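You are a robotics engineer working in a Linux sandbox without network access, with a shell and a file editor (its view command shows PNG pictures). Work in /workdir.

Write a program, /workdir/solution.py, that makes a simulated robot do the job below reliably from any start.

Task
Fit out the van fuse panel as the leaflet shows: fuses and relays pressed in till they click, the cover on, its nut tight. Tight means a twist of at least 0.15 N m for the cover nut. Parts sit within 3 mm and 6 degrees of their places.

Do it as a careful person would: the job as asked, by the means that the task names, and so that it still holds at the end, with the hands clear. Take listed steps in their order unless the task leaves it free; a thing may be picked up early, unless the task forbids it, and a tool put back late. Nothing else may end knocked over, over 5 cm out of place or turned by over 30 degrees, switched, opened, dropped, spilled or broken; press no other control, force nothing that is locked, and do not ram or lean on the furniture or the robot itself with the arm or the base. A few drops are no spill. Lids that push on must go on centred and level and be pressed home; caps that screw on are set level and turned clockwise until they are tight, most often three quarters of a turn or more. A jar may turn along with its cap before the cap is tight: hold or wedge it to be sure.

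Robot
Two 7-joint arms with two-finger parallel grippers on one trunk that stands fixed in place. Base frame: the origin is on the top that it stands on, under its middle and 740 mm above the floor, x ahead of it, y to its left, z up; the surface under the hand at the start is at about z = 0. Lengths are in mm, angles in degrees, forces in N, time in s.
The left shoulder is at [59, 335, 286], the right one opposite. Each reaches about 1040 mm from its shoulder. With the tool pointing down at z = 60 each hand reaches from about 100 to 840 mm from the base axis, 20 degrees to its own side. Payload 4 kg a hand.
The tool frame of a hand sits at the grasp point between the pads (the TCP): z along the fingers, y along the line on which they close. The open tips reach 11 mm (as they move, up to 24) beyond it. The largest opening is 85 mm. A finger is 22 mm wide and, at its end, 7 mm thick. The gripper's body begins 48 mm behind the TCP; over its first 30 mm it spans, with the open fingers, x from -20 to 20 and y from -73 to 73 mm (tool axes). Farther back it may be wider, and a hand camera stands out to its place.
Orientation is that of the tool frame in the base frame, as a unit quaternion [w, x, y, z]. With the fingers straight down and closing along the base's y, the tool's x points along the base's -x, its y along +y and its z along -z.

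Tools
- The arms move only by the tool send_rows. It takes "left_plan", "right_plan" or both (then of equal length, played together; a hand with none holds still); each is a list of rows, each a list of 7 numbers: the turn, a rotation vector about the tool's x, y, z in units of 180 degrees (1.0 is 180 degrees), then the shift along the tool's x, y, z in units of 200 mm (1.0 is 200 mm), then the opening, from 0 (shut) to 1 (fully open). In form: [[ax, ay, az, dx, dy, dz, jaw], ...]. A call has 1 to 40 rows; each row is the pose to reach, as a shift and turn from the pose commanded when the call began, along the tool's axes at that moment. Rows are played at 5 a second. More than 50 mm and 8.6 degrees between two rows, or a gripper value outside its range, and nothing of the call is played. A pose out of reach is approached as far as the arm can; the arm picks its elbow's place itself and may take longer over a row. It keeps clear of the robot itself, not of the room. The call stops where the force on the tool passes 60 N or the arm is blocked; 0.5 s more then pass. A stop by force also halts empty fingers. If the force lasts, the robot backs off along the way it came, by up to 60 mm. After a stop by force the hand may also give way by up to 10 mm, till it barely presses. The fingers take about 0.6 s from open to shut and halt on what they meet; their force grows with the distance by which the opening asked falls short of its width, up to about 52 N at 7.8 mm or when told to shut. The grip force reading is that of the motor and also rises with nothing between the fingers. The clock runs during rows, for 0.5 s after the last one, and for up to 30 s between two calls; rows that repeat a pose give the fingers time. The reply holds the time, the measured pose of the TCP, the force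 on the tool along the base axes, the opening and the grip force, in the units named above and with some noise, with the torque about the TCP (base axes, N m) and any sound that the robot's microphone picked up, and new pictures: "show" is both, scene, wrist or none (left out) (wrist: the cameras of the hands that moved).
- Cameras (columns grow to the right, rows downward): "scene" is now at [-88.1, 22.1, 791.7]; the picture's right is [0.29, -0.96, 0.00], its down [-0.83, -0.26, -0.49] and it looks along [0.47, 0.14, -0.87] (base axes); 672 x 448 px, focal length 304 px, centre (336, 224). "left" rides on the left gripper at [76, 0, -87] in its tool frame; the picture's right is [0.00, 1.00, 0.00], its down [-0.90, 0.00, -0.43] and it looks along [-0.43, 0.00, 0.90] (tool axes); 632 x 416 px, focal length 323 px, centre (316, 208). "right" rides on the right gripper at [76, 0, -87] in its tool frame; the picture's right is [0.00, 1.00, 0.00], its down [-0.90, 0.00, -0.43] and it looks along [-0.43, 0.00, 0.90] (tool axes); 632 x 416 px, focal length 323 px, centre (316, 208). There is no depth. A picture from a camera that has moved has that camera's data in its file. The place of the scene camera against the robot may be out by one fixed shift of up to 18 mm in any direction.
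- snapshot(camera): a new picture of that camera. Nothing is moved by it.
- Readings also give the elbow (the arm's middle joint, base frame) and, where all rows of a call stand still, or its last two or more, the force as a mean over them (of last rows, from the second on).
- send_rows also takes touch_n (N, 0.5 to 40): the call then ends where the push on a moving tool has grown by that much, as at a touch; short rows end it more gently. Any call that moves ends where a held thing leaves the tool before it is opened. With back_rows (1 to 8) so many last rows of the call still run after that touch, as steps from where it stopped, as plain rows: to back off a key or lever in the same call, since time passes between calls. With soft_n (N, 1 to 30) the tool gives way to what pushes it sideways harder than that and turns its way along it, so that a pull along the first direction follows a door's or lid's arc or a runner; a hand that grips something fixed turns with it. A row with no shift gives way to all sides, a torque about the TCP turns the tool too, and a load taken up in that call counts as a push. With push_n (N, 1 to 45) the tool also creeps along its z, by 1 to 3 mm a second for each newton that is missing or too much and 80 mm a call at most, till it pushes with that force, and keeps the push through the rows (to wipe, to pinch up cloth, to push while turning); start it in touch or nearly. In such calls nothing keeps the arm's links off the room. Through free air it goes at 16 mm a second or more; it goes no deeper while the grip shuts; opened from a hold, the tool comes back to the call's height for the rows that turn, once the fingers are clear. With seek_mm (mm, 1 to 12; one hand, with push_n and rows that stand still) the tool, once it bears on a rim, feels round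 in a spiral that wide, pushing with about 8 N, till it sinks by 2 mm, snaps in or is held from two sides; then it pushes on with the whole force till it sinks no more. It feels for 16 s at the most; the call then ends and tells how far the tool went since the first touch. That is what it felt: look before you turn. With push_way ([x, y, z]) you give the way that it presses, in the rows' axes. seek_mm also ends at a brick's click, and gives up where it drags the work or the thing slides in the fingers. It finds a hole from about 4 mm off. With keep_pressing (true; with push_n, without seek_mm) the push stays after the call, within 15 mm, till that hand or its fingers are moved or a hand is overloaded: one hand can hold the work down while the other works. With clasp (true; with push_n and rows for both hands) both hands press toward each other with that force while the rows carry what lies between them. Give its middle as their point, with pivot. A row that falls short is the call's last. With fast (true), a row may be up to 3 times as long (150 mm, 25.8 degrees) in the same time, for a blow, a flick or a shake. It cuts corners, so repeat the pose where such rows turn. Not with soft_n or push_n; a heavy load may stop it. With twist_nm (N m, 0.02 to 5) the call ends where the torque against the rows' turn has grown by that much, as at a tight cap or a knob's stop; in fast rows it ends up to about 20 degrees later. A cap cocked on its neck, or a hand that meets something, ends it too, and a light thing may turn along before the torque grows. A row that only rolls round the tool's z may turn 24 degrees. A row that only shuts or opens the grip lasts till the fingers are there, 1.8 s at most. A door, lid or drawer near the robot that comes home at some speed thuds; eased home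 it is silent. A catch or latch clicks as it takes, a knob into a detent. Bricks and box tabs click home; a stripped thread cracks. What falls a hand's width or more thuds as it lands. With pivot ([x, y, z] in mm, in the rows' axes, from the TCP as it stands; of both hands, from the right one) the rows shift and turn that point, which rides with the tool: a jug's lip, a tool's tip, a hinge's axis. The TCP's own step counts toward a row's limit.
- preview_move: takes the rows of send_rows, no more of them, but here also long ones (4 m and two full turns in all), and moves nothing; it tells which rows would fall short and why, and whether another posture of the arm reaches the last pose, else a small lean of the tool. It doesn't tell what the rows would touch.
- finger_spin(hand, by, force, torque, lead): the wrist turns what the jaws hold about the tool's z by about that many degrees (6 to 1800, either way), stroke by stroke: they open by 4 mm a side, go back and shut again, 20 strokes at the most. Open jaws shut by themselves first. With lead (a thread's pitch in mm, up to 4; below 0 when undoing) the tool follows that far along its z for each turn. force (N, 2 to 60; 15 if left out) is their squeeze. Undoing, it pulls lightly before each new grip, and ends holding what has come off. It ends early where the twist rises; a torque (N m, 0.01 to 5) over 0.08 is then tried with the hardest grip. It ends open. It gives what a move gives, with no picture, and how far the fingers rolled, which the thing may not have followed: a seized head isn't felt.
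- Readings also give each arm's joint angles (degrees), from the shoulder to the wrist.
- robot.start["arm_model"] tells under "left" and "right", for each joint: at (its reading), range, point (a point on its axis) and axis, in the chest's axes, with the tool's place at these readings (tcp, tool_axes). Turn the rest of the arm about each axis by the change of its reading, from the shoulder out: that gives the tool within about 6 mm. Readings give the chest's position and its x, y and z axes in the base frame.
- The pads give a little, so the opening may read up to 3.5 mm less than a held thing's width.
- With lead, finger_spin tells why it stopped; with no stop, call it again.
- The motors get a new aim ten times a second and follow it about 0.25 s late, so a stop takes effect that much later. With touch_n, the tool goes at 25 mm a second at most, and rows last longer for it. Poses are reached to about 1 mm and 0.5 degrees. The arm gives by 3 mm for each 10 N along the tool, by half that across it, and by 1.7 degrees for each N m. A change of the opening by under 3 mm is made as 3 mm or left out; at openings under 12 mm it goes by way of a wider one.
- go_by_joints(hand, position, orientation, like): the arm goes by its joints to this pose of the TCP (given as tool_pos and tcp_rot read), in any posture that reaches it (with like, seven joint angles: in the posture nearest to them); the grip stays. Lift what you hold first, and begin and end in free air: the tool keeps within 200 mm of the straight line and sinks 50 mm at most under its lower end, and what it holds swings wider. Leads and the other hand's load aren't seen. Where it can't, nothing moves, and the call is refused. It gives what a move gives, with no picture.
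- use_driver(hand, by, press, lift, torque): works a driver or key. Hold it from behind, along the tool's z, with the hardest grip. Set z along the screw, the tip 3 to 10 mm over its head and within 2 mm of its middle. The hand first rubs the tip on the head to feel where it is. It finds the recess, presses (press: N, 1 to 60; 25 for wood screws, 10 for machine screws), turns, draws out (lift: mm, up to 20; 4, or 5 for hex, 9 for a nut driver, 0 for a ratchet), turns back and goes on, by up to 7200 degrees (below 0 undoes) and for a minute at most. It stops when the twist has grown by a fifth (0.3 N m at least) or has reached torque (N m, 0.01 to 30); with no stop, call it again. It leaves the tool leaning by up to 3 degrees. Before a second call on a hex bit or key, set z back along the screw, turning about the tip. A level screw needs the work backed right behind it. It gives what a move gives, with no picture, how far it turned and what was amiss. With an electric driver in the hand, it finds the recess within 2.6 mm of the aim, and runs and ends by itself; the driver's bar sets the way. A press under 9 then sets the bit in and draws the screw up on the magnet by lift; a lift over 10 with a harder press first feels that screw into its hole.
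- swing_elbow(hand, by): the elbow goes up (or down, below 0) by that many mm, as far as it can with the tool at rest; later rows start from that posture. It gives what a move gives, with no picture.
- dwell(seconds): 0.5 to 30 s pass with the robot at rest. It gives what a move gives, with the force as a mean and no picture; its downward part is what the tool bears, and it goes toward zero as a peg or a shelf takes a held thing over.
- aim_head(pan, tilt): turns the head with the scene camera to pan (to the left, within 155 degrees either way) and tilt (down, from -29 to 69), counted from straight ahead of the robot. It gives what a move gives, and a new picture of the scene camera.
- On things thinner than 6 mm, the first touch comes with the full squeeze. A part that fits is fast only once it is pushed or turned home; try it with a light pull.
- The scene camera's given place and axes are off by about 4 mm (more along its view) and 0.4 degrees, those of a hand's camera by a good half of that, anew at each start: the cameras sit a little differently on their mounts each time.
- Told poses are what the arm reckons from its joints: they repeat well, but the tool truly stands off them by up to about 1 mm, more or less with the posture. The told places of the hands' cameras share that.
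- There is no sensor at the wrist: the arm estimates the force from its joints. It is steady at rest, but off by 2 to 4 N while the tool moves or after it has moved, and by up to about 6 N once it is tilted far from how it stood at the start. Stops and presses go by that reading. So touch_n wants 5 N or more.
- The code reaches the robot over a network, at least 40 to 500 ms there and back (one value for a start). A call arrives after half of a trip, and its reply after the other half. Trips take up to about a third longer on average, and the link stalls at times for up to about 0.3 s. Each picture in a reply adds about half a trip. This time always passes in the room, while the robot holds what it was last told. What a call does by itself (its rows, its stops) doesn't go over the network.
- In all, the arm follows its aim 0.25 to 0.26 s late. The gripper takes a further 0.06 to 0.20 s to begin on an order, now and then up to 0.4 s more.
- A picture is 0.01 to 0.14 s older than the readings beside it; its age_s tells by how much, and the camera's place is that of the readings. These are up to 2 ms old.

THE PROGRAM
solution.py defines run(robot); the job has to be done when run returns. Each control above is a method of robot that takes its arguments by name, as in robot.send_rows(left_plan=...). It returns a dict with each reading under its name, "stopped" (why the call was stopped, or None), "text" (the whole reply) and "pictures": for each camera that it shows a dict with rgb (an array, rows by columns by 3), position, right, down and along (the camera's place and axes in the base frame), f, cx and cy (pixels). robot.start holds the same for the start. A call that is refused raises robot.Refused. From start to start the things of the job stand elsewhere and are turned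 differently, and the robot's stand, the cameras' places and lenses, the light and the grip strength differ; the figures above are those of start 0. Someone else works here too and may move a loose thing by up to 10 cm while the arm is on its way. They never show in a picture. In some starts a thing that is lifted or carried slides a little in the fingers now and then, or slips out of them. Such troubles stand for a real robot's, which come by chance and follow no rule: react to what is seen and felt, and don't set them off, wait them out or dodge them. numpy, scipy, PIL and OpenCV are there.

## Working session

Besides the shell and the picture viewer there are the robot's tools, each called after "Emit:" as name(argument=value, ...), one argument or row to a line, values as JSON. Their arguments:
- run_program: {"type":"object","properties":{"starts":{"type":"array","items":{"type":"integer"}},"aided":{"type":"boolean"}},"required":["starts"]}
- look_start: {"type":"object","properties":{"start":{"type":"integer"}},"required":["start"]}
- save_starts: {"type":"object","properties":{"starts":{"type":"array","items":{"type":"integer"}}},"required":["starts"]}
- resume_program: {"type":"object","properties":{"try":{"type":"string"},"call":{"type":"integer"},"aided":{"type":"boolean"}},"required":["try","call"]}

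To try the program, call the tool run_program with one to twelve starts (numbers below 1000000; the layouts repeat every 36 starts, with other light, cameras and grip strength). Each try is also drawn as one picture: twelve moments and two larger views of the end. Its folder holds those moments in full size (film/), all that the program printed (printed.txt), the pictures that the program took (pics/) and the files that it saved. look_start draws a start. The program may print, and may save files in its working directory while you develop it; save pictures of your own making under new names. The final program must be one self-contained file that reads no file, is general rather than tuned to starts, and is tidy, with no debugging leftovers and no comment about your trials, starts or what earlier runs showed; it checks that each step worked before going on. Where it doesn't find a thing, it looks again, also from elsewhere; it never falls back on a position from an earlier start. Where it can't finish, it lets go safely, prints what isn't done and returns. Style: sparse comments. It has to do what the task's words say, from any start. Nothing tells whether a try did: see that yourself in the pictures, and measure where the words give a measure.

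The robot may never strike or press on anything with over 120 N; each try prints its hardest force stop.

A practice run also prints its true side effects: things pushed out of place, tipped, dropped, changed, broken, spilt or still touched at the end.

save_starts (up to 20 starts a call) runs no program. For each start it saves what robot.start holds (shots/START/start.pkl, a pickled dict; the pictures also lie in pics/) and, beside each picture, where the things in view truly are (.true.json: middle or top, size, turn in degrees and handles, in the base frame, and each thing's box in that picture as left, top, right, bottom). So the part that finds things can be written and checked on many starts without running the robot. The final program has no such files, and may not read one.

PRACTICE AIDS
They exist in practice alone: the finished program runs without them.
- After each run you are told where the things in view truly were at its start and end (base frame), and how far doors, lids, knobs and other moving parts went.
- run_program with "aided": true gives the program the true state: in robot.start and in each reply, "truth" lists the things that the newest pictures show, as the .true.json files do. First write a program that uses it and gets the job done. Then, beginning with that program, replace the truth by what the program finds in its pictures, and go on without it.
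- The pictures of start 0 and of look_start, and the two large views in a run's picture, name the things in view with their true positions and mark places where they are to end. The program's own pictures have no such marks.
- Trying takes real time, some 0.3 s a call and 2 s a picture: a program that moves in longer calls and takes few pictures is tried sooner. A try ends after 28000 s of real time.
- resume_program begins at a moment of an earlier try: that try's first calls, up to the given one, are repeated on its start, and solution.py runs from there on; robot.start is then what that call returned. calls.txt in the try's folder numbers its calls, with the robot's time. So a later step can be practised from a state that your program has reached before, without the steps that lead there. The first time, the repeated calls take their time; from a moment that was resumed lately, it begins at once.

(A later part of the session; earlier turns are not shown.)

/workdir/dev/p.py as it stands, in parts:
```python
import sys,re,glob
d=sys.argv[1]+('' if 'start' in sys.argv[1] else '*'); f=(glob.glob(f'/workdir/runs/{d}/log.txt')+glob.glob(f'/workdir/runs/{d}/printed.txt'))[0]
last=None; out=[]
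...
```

```bash
cd /workdir/runs; for d in 03[1-9]_* 04[0-2]_*; do [ -f $d/log.txt ] && grep -H -E "POSTURE|BUMP|leant" $d/log.txt | sed -E 's/ +/ /g; s/\/log.txt//' | cut -c1-260; done; echo; grep -h -c REFUSED 03[1-9]_*/log.txt 04[0-2]_*/log.txt | tr '\n' ' '
```

```text
037_start47:[61 157s] POSTURE from [ 30.6 14.1 36.3 99. -11.6 59. -105.4] to [ 52.64 -51.19 -1.51 115.24 -35.91 15.1 -82.8 ] at [ -45.4 -45.1 9.6 115.5 -105.5 110.4 -50.8]
038_start2:[64 163s] BUMP right from [ 97.3 36.8 112.6 116.2 152.2 -70.7 -84.2] to [ 96.9 35.83 111.79 116.05 153.8 -69.42 -86.51] at [ 96.8 37.3 112.3 116. 152.1 -70.8 -84.3] (np.float64(8.323532194007251), np.float64(1.3164951704872137)) [[419.0, 35.0, 617.0
038_start2:[111 244s] POSTURE from [ 48.9 6.4 -102.5 114.7 39.5 94.6 -125.9] to [ 11.73 -45.23 -70.32 107.38 62.09 84. -160.87] at [ 16.3 -21. -93.7 107.3 75.8 114.4 -173.2]
038_start2:[131 281s] BUMP right from [ 40.3 31.9 -0.1 69.6 7.3 55.7 -65.9] to [ 39.94 31.66 0.8 69.11 5.75 55.33 -64.11] at [ 40.2 31.8 0. 69.7 7.4 54.8 -65.9] (np.float64(5.236290349937743), np.float64(0.43565287858093144)) [[370.0, 255.0, 644.0], [63.0, 274
038_start2:[145 303s] BUMP right from [ 39.2 29.8 2.5 74.2 1.1 52.8 -60.1] to [ 37.93 29.13 3.07 74.54 -1.8 52.29 -57.33] at [ 39.1 29.7 2.4 74.5 1.1 52.4 -59.9] (np.float64(8.867451160083082), np.float64(1.572992993101832)) [[384.0, 257.0, 651.0], [81.0, 295.
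038_start2:[157 322s] POSTURE from [ 76.3 37.6 -36.8 97.4 40.2 77.5 -103.6] to [ 72.71 68.29 -145.56 60.02 55.28 39.46 -155.35] at [ 61.6 58.5 -120.3 59.5 3.6 30.9 -126. ]
038_start2:[200 397s] BUMP right from [ 26.4 59.8 -53.3 27. 72.5 57.1 -43. ] to [ 25.47 60.41 -55.12 27.38 73.53 57.55 -44.03] at [ 26.1 59.7 -53.3 27. 72. 57. -43.4] (np.float64(10.175678563597636), np.float64(1.0066526720100635)) [[252.0, 355.0, 503.0], [-53
038_start2:[251 462s] BUMP right from [ 30.6 43.9 3.2 31.2 -6.2 76.4 -116.3] to [ 29.13 44.66 1.31 30.2 -5.37 77.11 -116.66] at [ 30.6 43.3 3.2 32.6 -6.2 75.1 -116. ] (np.float64(9.045056883818685), np.float64(1.4711771148336328)) [[312.0, 308.0, 592.0], [18.0
038_start2:[422 722s] . go_by_joints right {} p [482.5 85.3 162.5] F [-2.2 -0.2 0.3] w 60.0 | the right forearm leant on something, up to 27 N | stops so far: 1 | stopped (right hand): the arm was blocked (forearm on something outside); the commanded pose is n
038_start2:[422 722s] BUMP right from [ 3.5 54.7 -58.3 79.6 26. 54.1 43.5] to [ 3.88 54.63 -58.37 78.09 26.2 54.33 42.62] at [ 3.8 54.6 -58.2 78.6 25.8 54.7 43.3] (np.float64(7.4602756318746355), np.float64(1.015392684080937)) [[341.0, 461.0, 534.0], [59.0, 35
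038_start2:[586 1028s] BUMP left from [ 4.9 49.5 -47. 31.3 29.8 79.8 41.6] to [ 5.19 50.26 -50.78 31.66 33.57 80.23 39.81] at [ 5. 48.9 -46.6 32.5 30. 78.8 40.2] (np.float64(10.329406491887937), np.float64(1.3446920481750722)) [[-83.0, -0.0, 566.0], [-161.0, 2
038_start2:[597 1046s] BUMP left from [ 1.8 49.4 -47.1 31.2 28.6 79.4 44. ] to [ 1.16 49.45 -45.97 31.37 27.68 79.43 43.94] at [ 1.5 48.9 -46.7 32.1 28.8 78.9 43.8] (np.float64(8.525659827062306), np.float64(1.227542590590052)) [[-97.0, -13.0, 566.0], [-194.0,
038_start2:[637 1092s] BUMP right from [ 8.3 17.8 -21.5 69.5 -6.9 59.1 65.3] to [ 9.69 18.44 -18.68 69.41 -8.45 58.64 66.31] at [ 8.4 18.2 -21.4 69.7 -7. 58.5 65.1] (np.float64(6.402004350594076), np.float64(0.2918537916319735)) [[491.0, 312.0, 686.0], [188.0,
038_start2:[646 1101s] BUMP right from [ 11.2 15.3 -21.9 73.4 -3. 58. 65.1] to [ 11.57 15.87 -22.28 73.73 -3.15 58.53 65.69] at [ 11.3 15. -22. 74. -2.6 57.3 65.4] (np.float64(11.391963321420942), np.float64(2.0531363063482324)) [[505.0, 295.0, 693.0], [197.0,
038_start2:[759 1246s] BUMP right from [ 13.2 58.9 -68.2 37.5 62.3 74.6 -42.2] to [ 12.71 61.3 -73.7 34.86 66.48 77.54 -42.11] at [ 12.6 58.8 -68. 38.2 62.3 73.9 -42.9] (np.float64(7.71670900901439), np.float64(2.1659826774663054)) [[295.0, 430.0, 509.0], [-11
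038_start2:[882 1382s] BUMP right from [-14.1 51.4 -97.6 52.9 55. 82.1 35. ] to [-14.01 52.81 -98.38 53.61 55.96 82.37 33.84] at [-13.9 52. -97.3 52.9 54.5 82.2 34.8] (np.float64(5.4909811166961715), np.float64(0.38447145329742194)) [[432.0, 518.0, 550.0], [15
038_start2:[939 1455s] BUMP left from [ 45.3 60.2 -48.8 43.7 68.9 91.1 -111. ] to [ 45.54 62.06 -51.52 42.55 72.62 93.05 -110.5 ] at [ 45.6 61. -50.2 43.1 71.3 91.9 -110.7] (np.float64(6.334886656408605), np.float64(1.061907065309229)) [[120.0, 130.0, 494.0], 
038_start2:[1828 3489s] BUMP right from [ 69.5 45.8 91.3 110. -78.6 67.9 -14. ] to [ 69.1 50.02 93.44 109.84 -81.67 71.16 -13.23] at [ 69.1 46.7 90.7 108.8 -78.4 67.7 -15.1] (np.float64(5.491836109742616), np.float64(0.422251093839425)) [[302.0, 115.0, 570.0],
038_start2:[1836 3497s] BUMP right from [ 72.4 42.4 91.7 113.5 -75.2 63.6 -15.6] to [ 73. 46.2 94.3 114.61 -77.8 66.43 -14.5 ] at [ 72.9 43.4 92.6 113.2 -74.8 64. -16.5] (np.float64(9.337991936659897), np.float64(0.37506714047876405)) [[326.0, 104.0, 587.0], [
038_start2:[1886 3554s] BUMP right from [ 53. 54.3 84.5 89.6 -92.4 78. 70. ] to [ 52.43 58.15 87.71 88.18 -95.85 82.56 71.05] at [ 52.7 54.7 84.1 88.4 -92.3 78. 71. ] (np.float64(6.372750396441892), np.float64(0.8663289373275526)) [[245.0, 195.0, 524.0], [174.
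038_start2:[1910 3578s] BUMP right from [ 70.7 38.7 87.4 102.9 -88.9 75.2 60.3] to [ 71.07 41.37 90.02 102.45 -90.29 79.08 60.74] at [ 70.1 38.4 86.7 102.6 -88.7 76. 60.9] (np.float64(5.751589323836517), np.float64(0.9149270088026186)) [[345.0, 128.0, 612.0], 
038_start2:[2013 3724s] . go_by_joints right {} p [762.7 218.2 351.8] F [-1.4 -2.4 -0.9] w 60.0 | the right wrist leant on something, up to 7 N | stops so far: 1
038_start2:[2013 3724s] BUMP right from [ 52.3 49.5 35.9 62.2 91.6 -22.5 126.8] to [ 51.9 50.12 36.65 61.33 91.13 -23.31 129.32] at [ 51.6 50. 35.7 61.2 91.9 -23.1 128.8] (np.float64(3.2666495931791446), np.float64(0.4374603148224927)) [[268.0, 200.0, 554.0], 
038_start2:[2014 3725s] . go_by_joints right {} p [758.7 216.3 352.6] F [-0.8 -2.4 -1.1] w 60.0 | the right wrist leant on something, up to 9 N | stops so far: 1
038_start2:[2014 3725s] BUMP right from [ 51.6 50. 35.7 61.2 91.9 -23.1 128.8] to [ 52.37 49.46 35.85 62.54 90.57 -22.25 128.09] at [ 52. 49.2 35. 62.8 90.1 -21.9 129.4] (np.float64(1.139993423813308), np.float64(0.26196361445035954)) [[272.0, 198.0, 558.0], [
038_start2:[2067 3843s] BUMP left from [ 34.2 57.2 -59.3 60.2 -117.7 -90.7 42.7] to [ 35.05 57.86 -59.19 59.15 -116.39 -91.01 44.53] at [ 34. 56.8 -59.2 61.6 -116.8 -89.7 43.2] (np.float64(5.931184382558242), np.float64(0.6405359754618998)) [[49.0, 105.0, 521.
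038_start2:[2403 4317s] BUMP left from [ 59.6 55.4 42.8 42.5 -27.8 72.5 16.7] to [ 59.87 55.7 42.33 43.1 -27.35 72.07 16.87] at [ 59. 55.1 40.1 42.5 -25.8 72. 16.2] (np.float64(5.9905451608321645), np.float64(0.7776342164931036)) [[202.0, 103.0, 523.0], [143.0
038_start2:[2414 4328s] . go_by_joints left {} p [ 644.4 -128.4 251.1] F [-0.8 1. 2.3] w 85.3 | the left wrist leant on something, up to 6 N | stops so far: 1
038_start2:[2414 4328s] BUMP left from [ 52.9 52.8 38.4 42.4 -27.7 71.3 20.9] to [ 53.16 53.46 42.33 42.28 -31.93 72.25 23.15] at [ 53.4 53.9 43.3 41.6 -32.9 73.1 23.2] (np.float64(3.714273250513297), np.float64(0.32794272296033766)) [[167.0, 104.0, 530.0], [7
038_start2:[2415 4330s] . go_by_joints left {} p [ 641.9 -130.2 251.5] F [-0.5 2.6 2.7] w 85.3 | the left wrist leant on something, up to 7 N | stops so far: 1
038_start2:[2415 4330s] BUMP left from [ 53.4 53.9 43.3 41.6 -32.9 73.1 23.2] to [ 53.97 53.48 42.31 42.31 -31.26 72.14 22.14] at [ 54.5 53.5 43.6 42.9 -32.5 72. 22.6] (np.float64(0.5449783822562109), np.float64(0.3173315420765289)) [[173.0, 101.0, 533.0], [79
038_start2:[2428 4343s] BUMP left from [ 53.6 49.4 39.6 39.7 -24.2 72.7 14.4] to [ 54.04 48.11 42.35 41.93 -27.48 71.41 16.17] at [ 53.7 49.2 39.9 39.3 -23.8 73. 13.5] (np.float64(7.501625545623927), np.float64(1.79165890946171)) [[166.0, 83.0, 558.0], [88.0, 
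038_start2:[2456 4370s] BUMP left from [ 56.9 40.3 47.2 47.1 -26.9 65.4 -0.8] to [ 57.54 40.76 51.32 47.69 -30.31 66.12 -0.41] at [ 56.4 40.2 47.1 47.4 -27.3 65.1 -1.3] (np.float64(6.300400457441694), np.float64(0.9827014452034009)) [[171.0, 35.0, 604.0], [61.
038_start2:[2462 4377s] BUMP left from [ 57.5 41.3 46.2 45. -25.3 67.9 0.3] to [ 57.68 40.74 46.32 47.49 -25.62 66.78 1.8 ] at [ 56.2 41.1 43.4 43.9 -22.9 69. 0.4] (np.float64(9.94399921686854), np.float64(1.0104130830884759)) [[172.0, 40.0, 600.0], [82.0, 335
038_start2:[2467 4382s] BUMP left from [ 56.3 39.4 43.7 45.7 -24.5 67.5 -2.7] to [ 56.23 38.76 44.58 46.25 -25.34 68.4 -3.12] at [ 55.7 38.8 43.2 46. -25.2 67.6 -2.3] (np.float64(6.00813316997767), np.float64(1.4023010118115273)) [[167.0, 28.0, 611.0], [69.0, 
038_start2:[2706 4651s] BUMP right from [ 17.3 43.3 -13. 23.8 -6.1 71.1 55.6] to [ 17.83 44.07 -10.5 23.41 -8.05 72.08 56.16] at [ 17.4 43.3 -12.8 23.8 -5.8 71.3 55.7] (np.float64(9.95075297497693), np.float64(1.2015099814461525)) [[339.0, 369.0, 593.0], [69.0
038_start2:[2729 4696s] BUMP right from [22.7 39. -5.9 32.1 -9.5 67.5 55.8] to [23.43 39.08 -5.29 32.73 -9.93 67.84 56.21] at [23.1 38.5 -5.9 33.2 -9.2 67.2 56. ] (np.float64(5.917469271970632), np.float64(0.7900808836669988)) [[350.0, 333.0, 616.0], [66.0, 42
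038_start2:[2982 5257s] BUMP right from [ 17.8 21.9 -1.1 106.1 -14.1 20.4 -68. ] to [ 17.48 23.18 -1.05 106.55 -16.15 19.72 -65.28] at [ 18.6 22.4 -0.2 104.9 -13.5 22.3 -68.4] (np.float64(11.604137168269427), np.float64(0.6554391096472079)) [[450.0, 307.0, 675
038_start2:[3007 5313s] BUMP right from [ 20.6 18.5 4.2 107.9 -1.6 11.8 -68.9] to [ 16.3 18.77 -0.28 107.05 2.26 11.53 -69.43] at [ 22.6 18.6 6.4 108.2 -0.5 11.5 -69.6] (np.float64(9.61930257959721), np.float64(1.9500757097261119)) [[468.0, 287.0, 685.0], [247
038_start2:[3069 5412s] POSTURE from [ 39.5 51.4 -95.2 42.7 -83.1 11. 167. ] to [ 36.95 53.36 -91.49 40.88 -85.15 4.77 161.58] at [ 40.3 42.8 -54.2 41.1 -108.4 19. 151. ]
038_start2:[3093 5443s] BUMP right from [ 14.2 35.8 -50.4 57. -134.1 -68.5 156.5] to [ 14.36 35.34 -47.73 57.52 -136.7 -67.78 157.1 ] at [ 14.7 36.3 -50.3 55.6 -134.2 -70.1 157. ] (np.float64(8.506024236646594), np.float64(0.6946022317165021)) [[383.0, 361.0, 
038_start2:[3120 5522s] BUMP right from [ 17.3 33.9 -48.8 61.8 -130. -65.3 149.9] to [ 18.79 33.05 -45.93 63.45 -130.92 -63.81 148.32] at [ 17.7 34. -48.5 62.1 -129.4 -65.4 149.2] (np.float64(5.834563169680762), np.float64(0.7010685912164393)) [[389.0, 343.0, 
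038_start2:[3595 6496s] BUMP left from [ 46.6 60.5 -23.7 45.4 25.2 80.2 13.9] to [ 47.14 60.38 -22.24 44.87 25.59 80.47 13.32] at [ 47.5 60.8 -22.7 45. 26.1 80.5 12.7] (np.float64(6.771057102846538), np.float64(0.409628327853315)) [[134.0, 130.0, 493.0], [239.
038_start2:[3634 6534s] . go_by_joints left {} p [437.6 7.9 161.4] F [2.1 0.5 4.7] w 85.3 | the left forearm leant on something, up to 14 N | stops so far: 1
038_start2:[3634 6534s] BUMP left from [ 29.5 45.9 -21.3 69.7 12.9 82. 20.2] to [ 28.52 45.6 -21.61 70.17 13.27 81.67 19.67] at [ 29.3 45.6 -21.3 70.4 13. 81.4 20. ] (np.float64(6.302597711535514), np.float64(0.8275668577879974)) [[38.0, 50.0, 582.0], [75.0, 3
038_start2:[3635 6535s] . go_by_joints left {} p [438.9 5.5 161.5] F [ 2. -0.8 4.5] w 85.3 | the left forearm leant on something, up to 25 N | stops so far: 1
038_start2:[3635 6535s] BUMP left from [ 29.3 45.6 -21.3 70.4 13. 81.4 20. ] to [ 29.27 46.03 -21.99 69.7 13.49 82.01 19.75] at [ 29.5 45.9 -21.2 69.7 13. 81.8 19.9] (np.float64(0.9325470758655251), np.float64(0.40637913997779296)) [[38.0, 52.0, 580.0], [75.0,
038_start2:[4033 7157s] BUMP right from [ 72.6 20.2 86.2 125.2 -31.2 66.5 -71.4] to [ 69.89 21.09 87.21 125.32 -31.99 67.34 -70.24] at [ 74.6 21.3 87.4 125. -30.3 66. -73.4] (np.float64(9.421416836485944), np.float64(3.464770042719463)) [[447.0, 162.0, 676.0],
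038_start2:[4211 7466s] BUMP right from [ 35.7 61.6 9.6 16.1 9.4 39.8 -21.5] to [ 35.26 61.25 10.01 18.22 7.95 38.43 -22.58] at [ 35.3 63.5 8.9 10.3 8.6 46.4 -20.4] (np.float64(10.432377740480959), np.float64(2.8522329534141013)) [[220.0, 300.0, 473.0], [-77.0
038_start2:[4265 7534s] BUMP right from [ 18.2 58.4 -44.5 19.9 25.1 85.4 51.5] to [ 16.81 58.4 -47.35 20.75 27.64 85.38 51.65] at [ 18.3 58.5 -44.1 19.9 25.3 85.8 51.7] (np.float64(8.009426645212331), np.float64(0.6311128585854098)) [[276.0, 397.0, 510.0], [-1
038_start2:[4332 7627s] BUMP right from [ 54.2 19.8 43.9 128.7 85.4 -29.3 -71.5] to [ 56.91 21.48 49.96 128.57 86.2 -32.53 -72.67] at [ 54.7 19.7 43.8 128.5 86.1 -28.1 -73.1] (np.float64(11.100055898125117), np.float64(0.5642128253969626)) [[446.0, 213.0, 681.
038_start2:[4471 7989s] POSTURE from [-110.3 23.8 -115.1 93.8 -158.6 -96.3 -94.4] to [-133.37 -97.1 41.02 79.81 -141.7 -84.18 -140.7 ] at [-144.3 -83. 68.8 80.3 -168.6 -74.2 -118.4]
038_start2:[4474 7995s] POSTURE from [-133.3 -78.7 81.5 83.8 -156.8 -75.8 -111.9] to [-133.86 -96.48 42.25 79.83 -142.9 -83.73 -139.71] at [-143.9 -82.9 68.7 79.9 -168.7 -74.8 -118.3]
038_start2:[4483 8020s] POSTURE from [-119.8 -76.9 81.5 98.6 -104.4 -96.2 69.7] to [-137.25 -72.54 -22.96 72.7 -132.99 -86.57 87.73] at [-138.8 -67.9 42.7 85.7 -132.7 -78.9 88. ]
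038_start2:[4488 8033s] POSTURE from [-138.7 -68. 42.8 85.7 -132.7 -78.9 88. ] to [-139.21 -79.28 12.46 103.18 -102.27 -75.17 74.39] at [-147.1 -69.2 36.4 94.6 -127.9 -67. 88. ]
038_start2:[4610 8248s] BUMP right from [-16.9 36.8 -51.1 85.9 30.3 39.2 15.1] to [-17.99 38.01 -51.78 86.12 29.58 38.65 16.81] at [-18.2 37.4 -52.2 86.3 29.9 38.5 16.5] (np.float64(6.929907392482389), np.float64(0.7968156625645157)) [[484.0, 459.0, 623.0], [1
038_start2:[4630 8268s] BUMP right from [ -8.1 28.9 -50.7 81.5 31.9 44.4 12.7] to [ -8.35 29.34 -52.3 81.58 32.57 44.65 12.51] at [ -9. 29.2 -51.7 81.6 31. 44.1 13.8] (np.float64(6.568310100159736), np.float64(0.687044860043158)) [[479.0, 398.0, 656.0], [169.0
038_start2:[4648 8288s] BUMP right from [-16.6 28.3 -62. 87.8 24.9 41. 18.3] to [-16.57 28.27 -63.17 88.07 25.32 40.74 18.11] at [-17.7 28.5 -63. 88.4 24.1 40.1 18.9] (np.float64(8.028152163995669), np.float64(1.258790609269178)) [[509.0, 409.0, 659.0], [200.0
038_start2:[4679 8393s] BUMP right from [-17.6 25.6 -60.5 88.2 22.7 39.4 20.8] to [-19.21 25.37 -62.92 88.93 23.62 38.42 20.74] at [-19.2 25.5 -61.6 89.2 21.9 37.9 21.7] (np.float64(7.523684220817907), np.float64(1.1169546469101983)) [[522.0, 393.0, 668.0], [2
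038_start2:[4970 9045s] POSTURE from [-16.7 16.4 0.7 96.2 -0.1 67.6 107.6] to [-76.07 -32.31 -20.94 76.04 22.57 36.26 90.85] at [-54.5 -28. -21.3 75.8 52.2 46. 72.5]
038_start2:[5270 9856s] POSTURE from [-113.3 -16.3 -30.4 66.1 -140.8 -96.8 67. ] to [-107.97 36.14 114.67 106.19 -112.16 -89.83 113.91] at [ -94.2 15.5 103.7 106.3 -99.9 -116.7 104.8]
038_start2:[5287 9910s] POSTURE from [-100.8 29.9 -103.9 116.5 -149.5 -74. 75.4] to [-105.28 -66.81 1.08 78.43 -164.96 -102.85 79.18] at [ -71.6 -44.5 -28.7 82.9 -141.5 -116.1 45.8]
038_start2:[5291 9926s] POSTURE from [-134.2 -62.9 -11.4 64.3 -136.4 -98.7 -21.1] to [-104.34 -78.93 57.24 84.23 -1.96 16.72 -52.25] at [-153.5 -26.7 98.4 75.2 -103.4 34.2 -83.1]
038_start2:[5312 9989s] POSTURE from [-119.3 -19.4 146.4 124. -105.2 -44.6 -77.3] to [-129.8 37.28 149.03 84.05 -49.1 -92.04 -91.93] at [ -68. 17.6 156.9 83.4 -0.3 -112.9 -53.3]
< truncated lines 65-77 >
...ight from [49.7 72.7 58.3 18. 13.4 42.5 46.4] to [50.49 73.37 63.68 17.86 8.94 42.06 47.56] at [50.5 72.8 59.4 19.5 14.3 41.2 45.8] (np.float64(6.751373477016737), np.float64(0.3584373687765792)) [[188.0, 201.0, 405.0], [-119.0, 
038_start2:[7104 13605s] BUMP right from [50.5 72.8 59.4 19.5 14.3 41.2 45.8] to [50.84 73.5 64.14 17.64 9.95 41.77 47.36] at [50.5 72.5 59.9 17.2 15. 42.3 46.5] (np.float64(10.163087498794637), np.float64(0.5136719372640376)) [[189.0, 201.0, 407.0], [-119.0, 
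038_start2:[7212 13824s] POSTURE from [-163. 16.2 -112.6 110. 8.2 71.9 -46.5] to [-137.44 -104.86 -1.04 140. 62.97 110.12 -147.05] at [-19.2 39.8 -89.4 138.4 -36.1 30.5 -1.6]
038_start6:[85 185s] BUMP right from [-38.4 44.7 -28.8 75.5 -28.9 56.6 -36.9] to [-37.07 45.53 -28.12 71.89 -26.77 59.83 -35.42] at [-37.6 44.7 -27.3 75.4 -30. 57.2 -34.2] (np.float64(8.139480675281114), np.float64(2.576452573577349)) [[314.0, 45.0, 587.0], [3
038_start6:[96 197s] BUMP right from [-40.5 41.6 -24.6 80.6 -30. 54.4 -34.6] to [-40.98 41.36 -24.4 80.27 -29.09 54.83 -33.66] at [-40.8 41.5 -24.6 80.9 -29.5 54.4 -33.5] (np.float64(7.0818073439232005), np.float64(0.647730650820201)) [[316.0, 21.0, 603.0], [3
038_start6:[409 678s] . go_by_joints right {} p [ 728. -209.6 217.5] F [-18.6 4.3 5.5] w 84.7 | the right wrist leant on something, up to 773 N | hardest press of base, trunk or arm so far: 570 N | stops so far: 1 | stopped (right hand): the arm was blocked (h
038_start6:[409 678s] BUMP right from [ 2.1 62.4 -45.4 24.8 39.3 98.6 -46.8] to [ 3.86 64.57 -46.84 20.73 41.93 100.59 -48.52] at [-10.4 57. -51. 47.1 33.8 77.7 -45.2] (np.float64(6.722945973252285), np.float64(15.360008012255179)) [[201.0, 158.0, 519.0], [66.
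038_start6:[410 679s] . go_by_joints right {} p [ 722.2 -209. 229. ] F [-8.5 0.5 -1.8] w 85.3 | the right wrist leant on something, up to 27 N | hardest press of base, trunk or arm so far: 570 N | stops so far: 2 | stopped (right hand): the arm was blocked (ha
038_start6:[410 679s] BUMP right from [-10.4 57. -51. 47.1 33.8 77.7 -45.2] to [ 2.9 64.11 -47.71 21.46 42.04 100.85 -46.58] at [ 1.2 61.2 -43.9 27.7 36.7 96.2 -46.9] (np.float64(3.8991742506287363), np.float64(1.9734511793815075)) [[129.0, 182.0, 492.0], [17.
038_start6:[411 680s] . go_by_joints right {} p [ 722.9 -209.4 227.5] F [-15.2 -0.9 -3.4] w 84.7 | the right wrist leant on something, up to 140 N | hardest press of base, trunk or arm so far: 570 N | stops so far: 3 | stopped (right hand): the arm was blocked
038_start6:[411 680s] BUMP right from [ 1.2 61.2 -43.9 27.7 36.7 96.2 -46.9] to [ 1.89 63.62 -48.64 22.23 42.17 101.12 -44.52] at [ -0.7 60.1 -45. 31.3 36.1 93.2 -45.1] (np.float64(8.855173976874951), np.float64(3.6451982886261036)) [[142.0, 177.0, 499.0], [24
038_start6:[412 682s] . go_by_joints right {} p [ 722.5 -210.3 227.8] F [-3.7 0.4 -1.5] w 85.3 | the right wrist leant on something, up to 103 N | hardest press of base, trunk or arm so far: 570 N | stops so far: 4 | stopped (right hand): the arm was blocked (
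038_start6:[412 682s] BUMP right from [ -0.7 60.1 -45. 31.3 36.1 93.2 -45.1] to [ 0.93 63.16 -49.51 22.96 42.28 101.38 -42.58] at [ -1.3 59.7 -45.2 32.5 35.8 92.4 -44.7] (np.float64(14.894817064769466), np.float64(3.8286513105260354)) [[145.0, 176.0, 502.0], [
038_start6:[413 684s] . go_by_joints right {} p [ 715.6 -228.7 238.7] F [-1.9 0.5 -2.7] w 85.3 | the right wrist leant on something, up to 68 N | hardest press of base, trunk or arm so far: 570 N | stops so far: 4
038_start6:[413 684s] BUMP right from [ -1.3 59.7 -45.2 32.5 35.8 92.4 -44.7] to [ -0.02 62.7 -50.38 23.69 42.4 101.63 -40.64] at [ 0.1 62.2 -47.4 24. 39.6 101.2 -40. ] (np.float64(0.5752137145171354), np.float64(0.16079430833859507)) [[137.0, 185.0, 486.0], [
038_start6:[418 690s] BUMP right from [ -0.6 62. -50. 25.7 37.7 101.4 -29. ] to [ -2.06 60.36 -52.76 30.8 39.48 98.02 -28.52] at [ 0.2 63.1 -50.4 23. 37.3 103.8 -25.6] (np.float64(5.617968858881799), np.float64(3.7459013892931683)) [[136.0, 188.0, 481.0], [36.
038_start6:[427 705s] BUMP right from [ 0.3 62.3 -47.1 25.9 37.6 96.5 -37.4] to [ 1.3 64.05 -48.54 23.19 39.5 97.17 -37.36] at [ 0.1 62. -47.2 27.7 37.5 94.5 -37.9] (np.float64(5.559949554693364), np.float64(1.2454075287988853)) [[137.0, 184.0, 487.0], [24.0, 
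038_start6:[464 752s] BUMP right from [-11.7 51.5 -59.6 39.8 39.2 102. -21.8] to [-11.5 52.69 -65.19 40.31 44.2 102.98 -26.24] at [-13. 51.7 -62.1 41.2 39.8 101. -25.1] (np.float64(6.612504485421174), np.float64(1.965391891233431)) [[212.0, 132.0, 551.0], [85.
038_start6:[575 888s] BUMP right from [-28.6 43.4 12.1 92. 107.3 -36.6 -85.7] to [-27.6 43.37 11.58 91.83 110.08 -36.06 -87. ] at [-29. 43.6 11.7 92.1 107.5 -37.7 -84.9] (np.float64(7.351669356961958), np.float64(2.149616044096948)) [[276.0, 67.0, 589.0], [430
038_start6:[590 908s] BUMP right from [-26.8 39. 13. 90.1 105.8 -36.8 -89. ] to [-26.55 38.57 13.21 89.53 105.84 -37.63 -89.86] at [-27.5 38.8 11.9 90.9 103.5 -36.3 -86.2] (np.float64(7.268296425398213), np.float64(0.7362091725247086)) [[257.0, 48.0, 613.0], [
038_start6:[668 1001s] BUMP left from [ -6.4 43.9 -40.1 52.1 14. 72.1 61.3] to [ -7.12 45.27 -41.17 51.46 14.58 72.72 61.93] at [ -6.5 44.6 -40.5 51.1 13.9 72.8 62.5] (np.float64(8.687198584631213), np.float64(0.9240630177350205)) [[-570.0, 103.0, 589.0], [-43
038_start6:[898 1312s] BUMP right from [ 22.9 33.5 57.2 78.6 103. -85.5 138.7] to [ 25.37 35.08 61.65 77.32 101.14 -88.04 138.89] at [ 22. 33.8 56.4 77.5 102.7 -86.6 139.8] (np.float64(5.7934844994758095), np.float64(1.0903357006690264)) [[49.0, 39.0, 633.0], 
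038_start6:[1086 1521s] BUMP right from [ 28.1 43.1 59.6 76.7 -32. 65.2 16.5] to [ 28.85 44.85 61.54 75.52 -33.83 65.52 17.12] at [ 28.1 43.6 59. 76.1 -31.8 65.3 17. ] (np.float64(7.181897612905555), np.float64(1.452264289685242)) [[-1.0, 78.0, 587.0], [146.0,
038_start6:[1443 1949s] BUMP right from [ 18.6 20.3 15.7 65.8 3.4 79.1 -43. ] to [ 19.92 20.52 15.21 67. 4.45 78.21 -44.42] at [ 18.5 19.8 15.7 67. 2.9 77.9 -43.9] (np.float64(10.992128306722918), np.float64(2.172702730777155)) [[90.0, -46.0, 681.0], [61.0, 26
038_start6:[1617 2133s] BUMP right from [ 12.7 51.3 26.9 31.3 -24.5 98.3 4.6] to [ 14.76 51.04 26.99 31.37 -22.72 97.68 1.87] at [ 12.4 51.6 26.6 30.5 -25.2 98.8 3.1] (np.float64(9.289576744564041), np.float64(2.584700599258065)) [[65.0, 140.0, 545.0], [63.0, 
038_start6:[1644 2181s] BUMP right from [ 4.9 51.7 26.5 40.7 -30.3 92.7 19.8] to [ 3.59 53.36 27.89 39.12 -33.46 94.81 20.43] at [ 4.9 51.2 26.4 42. -30.3 91.6 20.7] (np.float64(7.057246346466874), np.float64(2.7826027818955663)) [[108.0, 144.0, 547.0], [169.0
038_start6:[1656 2196s] BUMP right from [ 4.3 50. 28.3 39.1 -28.3 94.6 15.2] to [ 4.01 49.43 29.6 39.28 -29.43 94.58 14.9 ] at [ 4.2 50.4 28.4 38.1 -27.9 95.7 14.8] (np.float64(9.047070821497018), np.float64(1.953176861366779)) [[112.0, 141.0, 552.0], [176.0, 
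038_start6:[2138 2752s] BUMP right from [ 9.8 38.8 -32.3 42.9 -137.5 -85.1 133.5] to [ 10.43 39.54 -31.15 42.43 -138.75 -85.02 134.28] at [ 10.4 39.9 -32.4 41. -137.3 -86.5 134.6] (np.float64(5.919226708740107), np.float64(0.5009210580038057)) [[88.0, 79.0, 61
038_start6:[2154 2787s] BUMP right from [ 10.6 38.1 -34.5 42.9 -133.9 -85.9 129.2] to [ 12.33 38.27 -32.1 42.58 -135.48 -85.67 128.83] at [ 12.1 37.7 -30.9 43. -136.1 -85.1 129.9] (np.float64(6.842466443916354), np.float64(0.753075372087277)) [[83.0, 65.0, 621
038_start6:[2241 2904s] BUMP right from [ 30. 58.2 -43.4 38.8 -76.7 -102.8 70.4] to [ 29.28 59.13 -45.97 37.06 -74.22 -104.13 74.13] at [ 29.8 57.9 -43.3 39.4 -76.8 -102.9 72.4] (np.float64(8.277670724426866), np.float64(1.2498803268855314)) [[-40.0, 125.0, 51
038_start6:[2267 2931s] BUMP right from [ 7.8 37.2 -43.7 76.3 -107.2 -78.6 77.3] to [ 5.35 36.62 -45.27 78.33 -107.6 -77.46 77.53] at [ 7.2 36.7 -44.1 76.9 -108.1 -78.9 78.5] (np.float64(7.127060422315157), np.float64(1.0686986762806368)) [[106.0, 62.0, 626.0]
038_start6:[2294 2968s] BUMP right from [ 9.9 39. -44.1 74.3 -106.8 -80.9 71.5] to [ 9.45 39.46 -45.19 74.89 -107.19 -81.59 70.17] at [ 9.9 39.5 -44.6 72.2 -108.9 -82.6 73.6] (np.float64(6.932928790827899), np.float64(1.5321972749681152)) [[92.0, 76.0, 613.0],
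038_start6:[2320 2996s] BUMP right from [ -8.7 17.7 -54.9 96.5 -109.1 -57.7 35. ] to [ -11.12 18.82 -57.1 96.94 -107.6 -58.37 31.77] at [ -8.9 17.5 -54.3 96.9 -108.6 -56.8 32.2] (np.float64(8.886957846561904), np.float64(0.9938840228629063)) [[157.0, -66.0, 68
038_start6:[2501 3260s] BUMP right from [-46.4 55.9 -62.3 49.5 30.4 87.1 4.7] to [-45.42 58.21 -66.37 47.4 33.73 88.99 3.5 ] at [-46.4 56.1 -62. 49.3 30. 87. 3.7] (np.float64(11.695827227001166), np.float64(2.114426114724854)) [[387.0, 48.0, 525.0], [405.0, 36
038_start6:[2509 3278s] BUMP right from [-47.6 53.5 -60.4 50.9 28.3 85.8 9. ] to [-47.99 53.75 -62.22 51.12 29.01 85.07 9.15] at [-47.9 52.8 -59. 51.7 26.2 84.4 10.2] (np.float64(5.93453758185491), np.float64(0.7513606591050795)) [[382.0, 32.0, 544.0], [407.0,
038_start6:[2605 3387s] BUMP left from [ -1. 58.9 -97.6 39.9 52.3 74. -42.5] to [ -1.17 61.14 -102.64 40.36 58.01 75.77 -44.24] at [ -0.3 58.5 -96.7 38.8 52.6 75.4 -41.9] (np.float64(7.678197277325875), np.float64(1.727256305280841)) [[-544.0, 169.0, 512.0], [
038_start6:[2690 3486s] BUMP right from [-21.6 57.6 -0.9 54.1 -34.5 84.6 -78. ] to [-20.6 62.06 -0.33 44.66 -34.57 91.95 -78.77] at [-21. 57.7 -1.1 52.1 -34.1 85.2 -77.2] (np.float64(5.19159842421133), np.float64(4.206720858998449)) [[262.0, 145.0, 511.0], [35
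038_start6:[2691 3487s] BUMP right from [-21. 57.7 -1.1 52.1 -34.1 85.2 -77.2] to [-20.9 61.49 -0.38 46.16 -34.14 91.68 -79.98] at [-20.5 58.3 -0.4 50.8 -33.3 87.1 -78.9] (np.float64(5.25327409041894), np.float64(3.331014929872903)) [[260.0, 149.0, 507.0], [35
038_start6:[2707 3520s] BUMP right from [-22.9 56.9 -2.3 50. -30.2 92. -79. ] to [-23.43 56.57 -3.96 49.54 -28.4 91.87 -79.15] at [-23. 57. -2.5 49.9 -30.2 92.3 -78.4] (np.float64(5.130723693350382), np.float64(1.2659318445231194)) [[273.0, 138.0, 515.0], [374
038_start6:[2801 3677s] BUMP left from [ 6.3 34.6 1.6 78.9 -24.3 51. -39.4] to [ 6.57 35.46 2.03 78.63 -26.11 50.8 -35.74] at [ 5.9 35. 1.6 79.4 -26. 50.1 -35.5] (np.float64(5.366138352493612), np.float64(0.44290830491555544)) [[-510.0, 54.0, 631.0], [-484.0, 
038_start9:[96 226s] . go_by_joints right {} p [402. 146.7 235.4] F [-1.6 3.3 -2.9] w 24.1 | the right upper arm leant on something, up to 30 N
038_start9:[96 226s] BUMP right from [ 6.7 76.3 -45.4 129.9 -138.1 84.5 36. ] to [ 5.84 78.16 -45.5 130.11 -138.11 84.59 36.76] at [ 6.5 78. -45.5 130. -137.9 84.5 37.1] (np.float64(8.0092348271679), np.float64(1.004013467764555)) [[274.0, 492.0, 378.0], [292.
038_start9:[97 227s] . go_by_joints right {} p [403.3 148.2 245.3] F [-2.2 1.2 -3.4] w 24.1 | the right upper arm leant on something, up to 31 N | hardest press of base, trunk or arm so far: 31 N
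038_start9:[97 227s] BUMP right from [ 6.5 78. -45.5 130. -137.9 84.5 37.1] to [ 6.16 77.03 -46.54 129.96 -138.29 83.73 37.06] at [ 6.8 76.4 -45.7 130. -138.6 84.5 36.4] (np.float64(0.16619476816430667), np.float64(0.235406694255969)) [[275.0, 489.0, 389.0], [
038_start9:[162 298s] . go_by_joints right {} p [434.7 114.7 229.5] F [-3. 0.9 -3.2] w 24.1 | the right upper arm leant on something, up to 18 N | hardest press of base, trunk or arm so far: 31 N
038_start9:[162 298s] BUMP right from [ 3.1 71.4 -43.1 132.5 36.6 -81.7 -143.8] to [ 5.32 70.62 -39.4 132.46 37.56 -85.19 -147.25] at [ 2.9 72.4 -42.9 132.3 37.8 -82.6 -143.8] (np.float64(3.377870268398885), np.float64(0.577670717504467)) [[299.0, 504.0, 417.0
038_start9:[163 299s] . go_by_joints right {} p [434.9 116.2 229.2] F [-2.5 1. -4.4] w 24.1 | the right upper arm leant on something, up to 21 N | hardest press of base, trunk or arm so far: 31 N
038_start9:[163 299s] BUMP right from [ 2.9 72.4 -42.9 132.3 37.8 -82.6 -143.8] to [ 5.54 69.38 -39.52 132.54 36.7 -84.32 -146.99] at [ 2.8 71.6 -43.3 132.4 37. -81.5 -143.8] (np.float64(0.4785861194138853), np.float64(0.3426153229991631)) [[301.0, 504.0, 423.
038_start9:[169 305s] . go_by_joints right {} p [452.1 124. 233.1] F [-2.8 1.8 -2.9] w 24.1 | the right upper arm leant on something, up to 11 N | hardest press of base, trunk or arm so far: 31 N
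038_start9:[169 305s] BUMP right from [ 1.9 70.8 -46.7 129.8 33.6 -77.4 -141.7] to [ 3.74 70.22 -43.58 130.07 34.08 -80.26 -144.38] at [ 2. 71.9 -46.5 130. 34. -78.6 -141.4] (np.float64(2.292205783430871), np.float64(0.383869147036744)) [[304.0, 508.0, 421.0],
038_start9:[170 306s] . go_by_joints right {} p [453. 125.6 237.5] F [-3.2 2.2 -3.4] w 24.1 | the right upper arm leant on something, up to 12 N | hardest press of base, trunk or arm so far: 31 N
038_start9:[170 306s] BUMP right from [ 2. 71.9 -46.5 130. 34. -78.6 -141.4] to [ 3.76 69.11 -43.96 130.01 33.45 -79.54 -144.3 ] at [ 2. 70.9 -47. 130. 33. -77.7 -141.4] (np.float64(0.700527545420785), np.float64(0.19965495563900654)) [[306.0, 507.0, 428.0], [
040_start27:[199 488s] POSTURE from [ 41.3 65.6 -100.7 65.2 -130.7 -90.1 129.6] to [ 49.92 100.47 -147. 79.05 -158.15 -93.91 151.67] at [ 32.4 65.5 -81.8 78.6 -28.8 99.5 25.3]
040_start30:[97 219s] POSTURE from [ 51. 24.5 -55.1 119.8 69.1 58.4 -28. ] to [ 71.53 -42.86 -37.88 137.53 87.97 46.64 9.14] at [ 94.8 -32. -35.8 137.4 88.2 70.7 8.3]
042_start24:[172 394s] POSTURE from [ -46.3 60.1 -85.2 122.5 81.7 73.7 -103.1] to [-25.37 102.26 -80.93 77.81 -8.33 98.97 -80.92] at [-14.8 80.4 -41.3 78.5 -33.2 111.4 -49.5]
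042_start3:[130 348s] . go_by_joints right {} p [337.9 52.3 222.6] F [-0.4 0.5 -1.1] w 24.0 | the right wrist leant on something, up to 34 N | stops so far: 1 | stopped (right hand): the arm was blocked (hand on something outside); the commanded pose is now th
042_start3:[130 348s] BUMP right from [-24.6 29.4 -62. 111.3 14.6 56.8 117.4] to [-22.51 95.61 -62.03 109.27 -72.11 29.03 -5.86] at [ 20. 56.8 -24.2 62.9 -25. 100.2 -61.2] (np.float64(119.93373987541953), np.float64(79.37202831393266)) [[165.0, 197.0, 519.0], 
042_start3:[131 350s] . go_by_joints right {} p [342. 34.2 218.8] F [-1.2 0.6 0.7] w 24.0 | the right forearm leant on something, up to 24 N | stops so far: 2 | stopped (right hand): the arm was blocked; the commanded pose is now the measured one
042_start3:[131 350s] BUMP right from [ 20. 56.8 -24.2 62.9 -25. 100.2 -61.2] to [-24.7 29.37 -61.91 111.47 14.39 56.51 117.95] at [ 22.5 56.7 -23.4 59.5 -19.1 104.4 -58.6] (np.float64(191.00763383309246), np.float64(177.83845060894976)) [[151.0, 191.0, 519.0]
042_start3:[132 360s] . go_by_joints right {} p [227.2 183.3 105.7] F [ 1.4 0.5 -0.1] w 24.0 | the right forearm leant on something, up to 5 N | stops so far: 2
042_start3:[132 360s] BUMP right from [ 22.5 56.7 -23.4 59.5 -19.1 104.4 -58.6] to [ 45. 54.5 -53.5 81.4 45.2 67.1 134.7] at [ 44.7 54.4 -53.6 81.7 45.3 66.8 134.7] (np.float64(0.6058325030323972), np.float64(0.3734969065189216)) [[46.0, 112.0, 535.0], [-234.0

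0 0 0 4 0 7 1 4 3 1 1 1 1 0 49 0 1 0 0 0 0 1 4 1 9 3 3 1 
```

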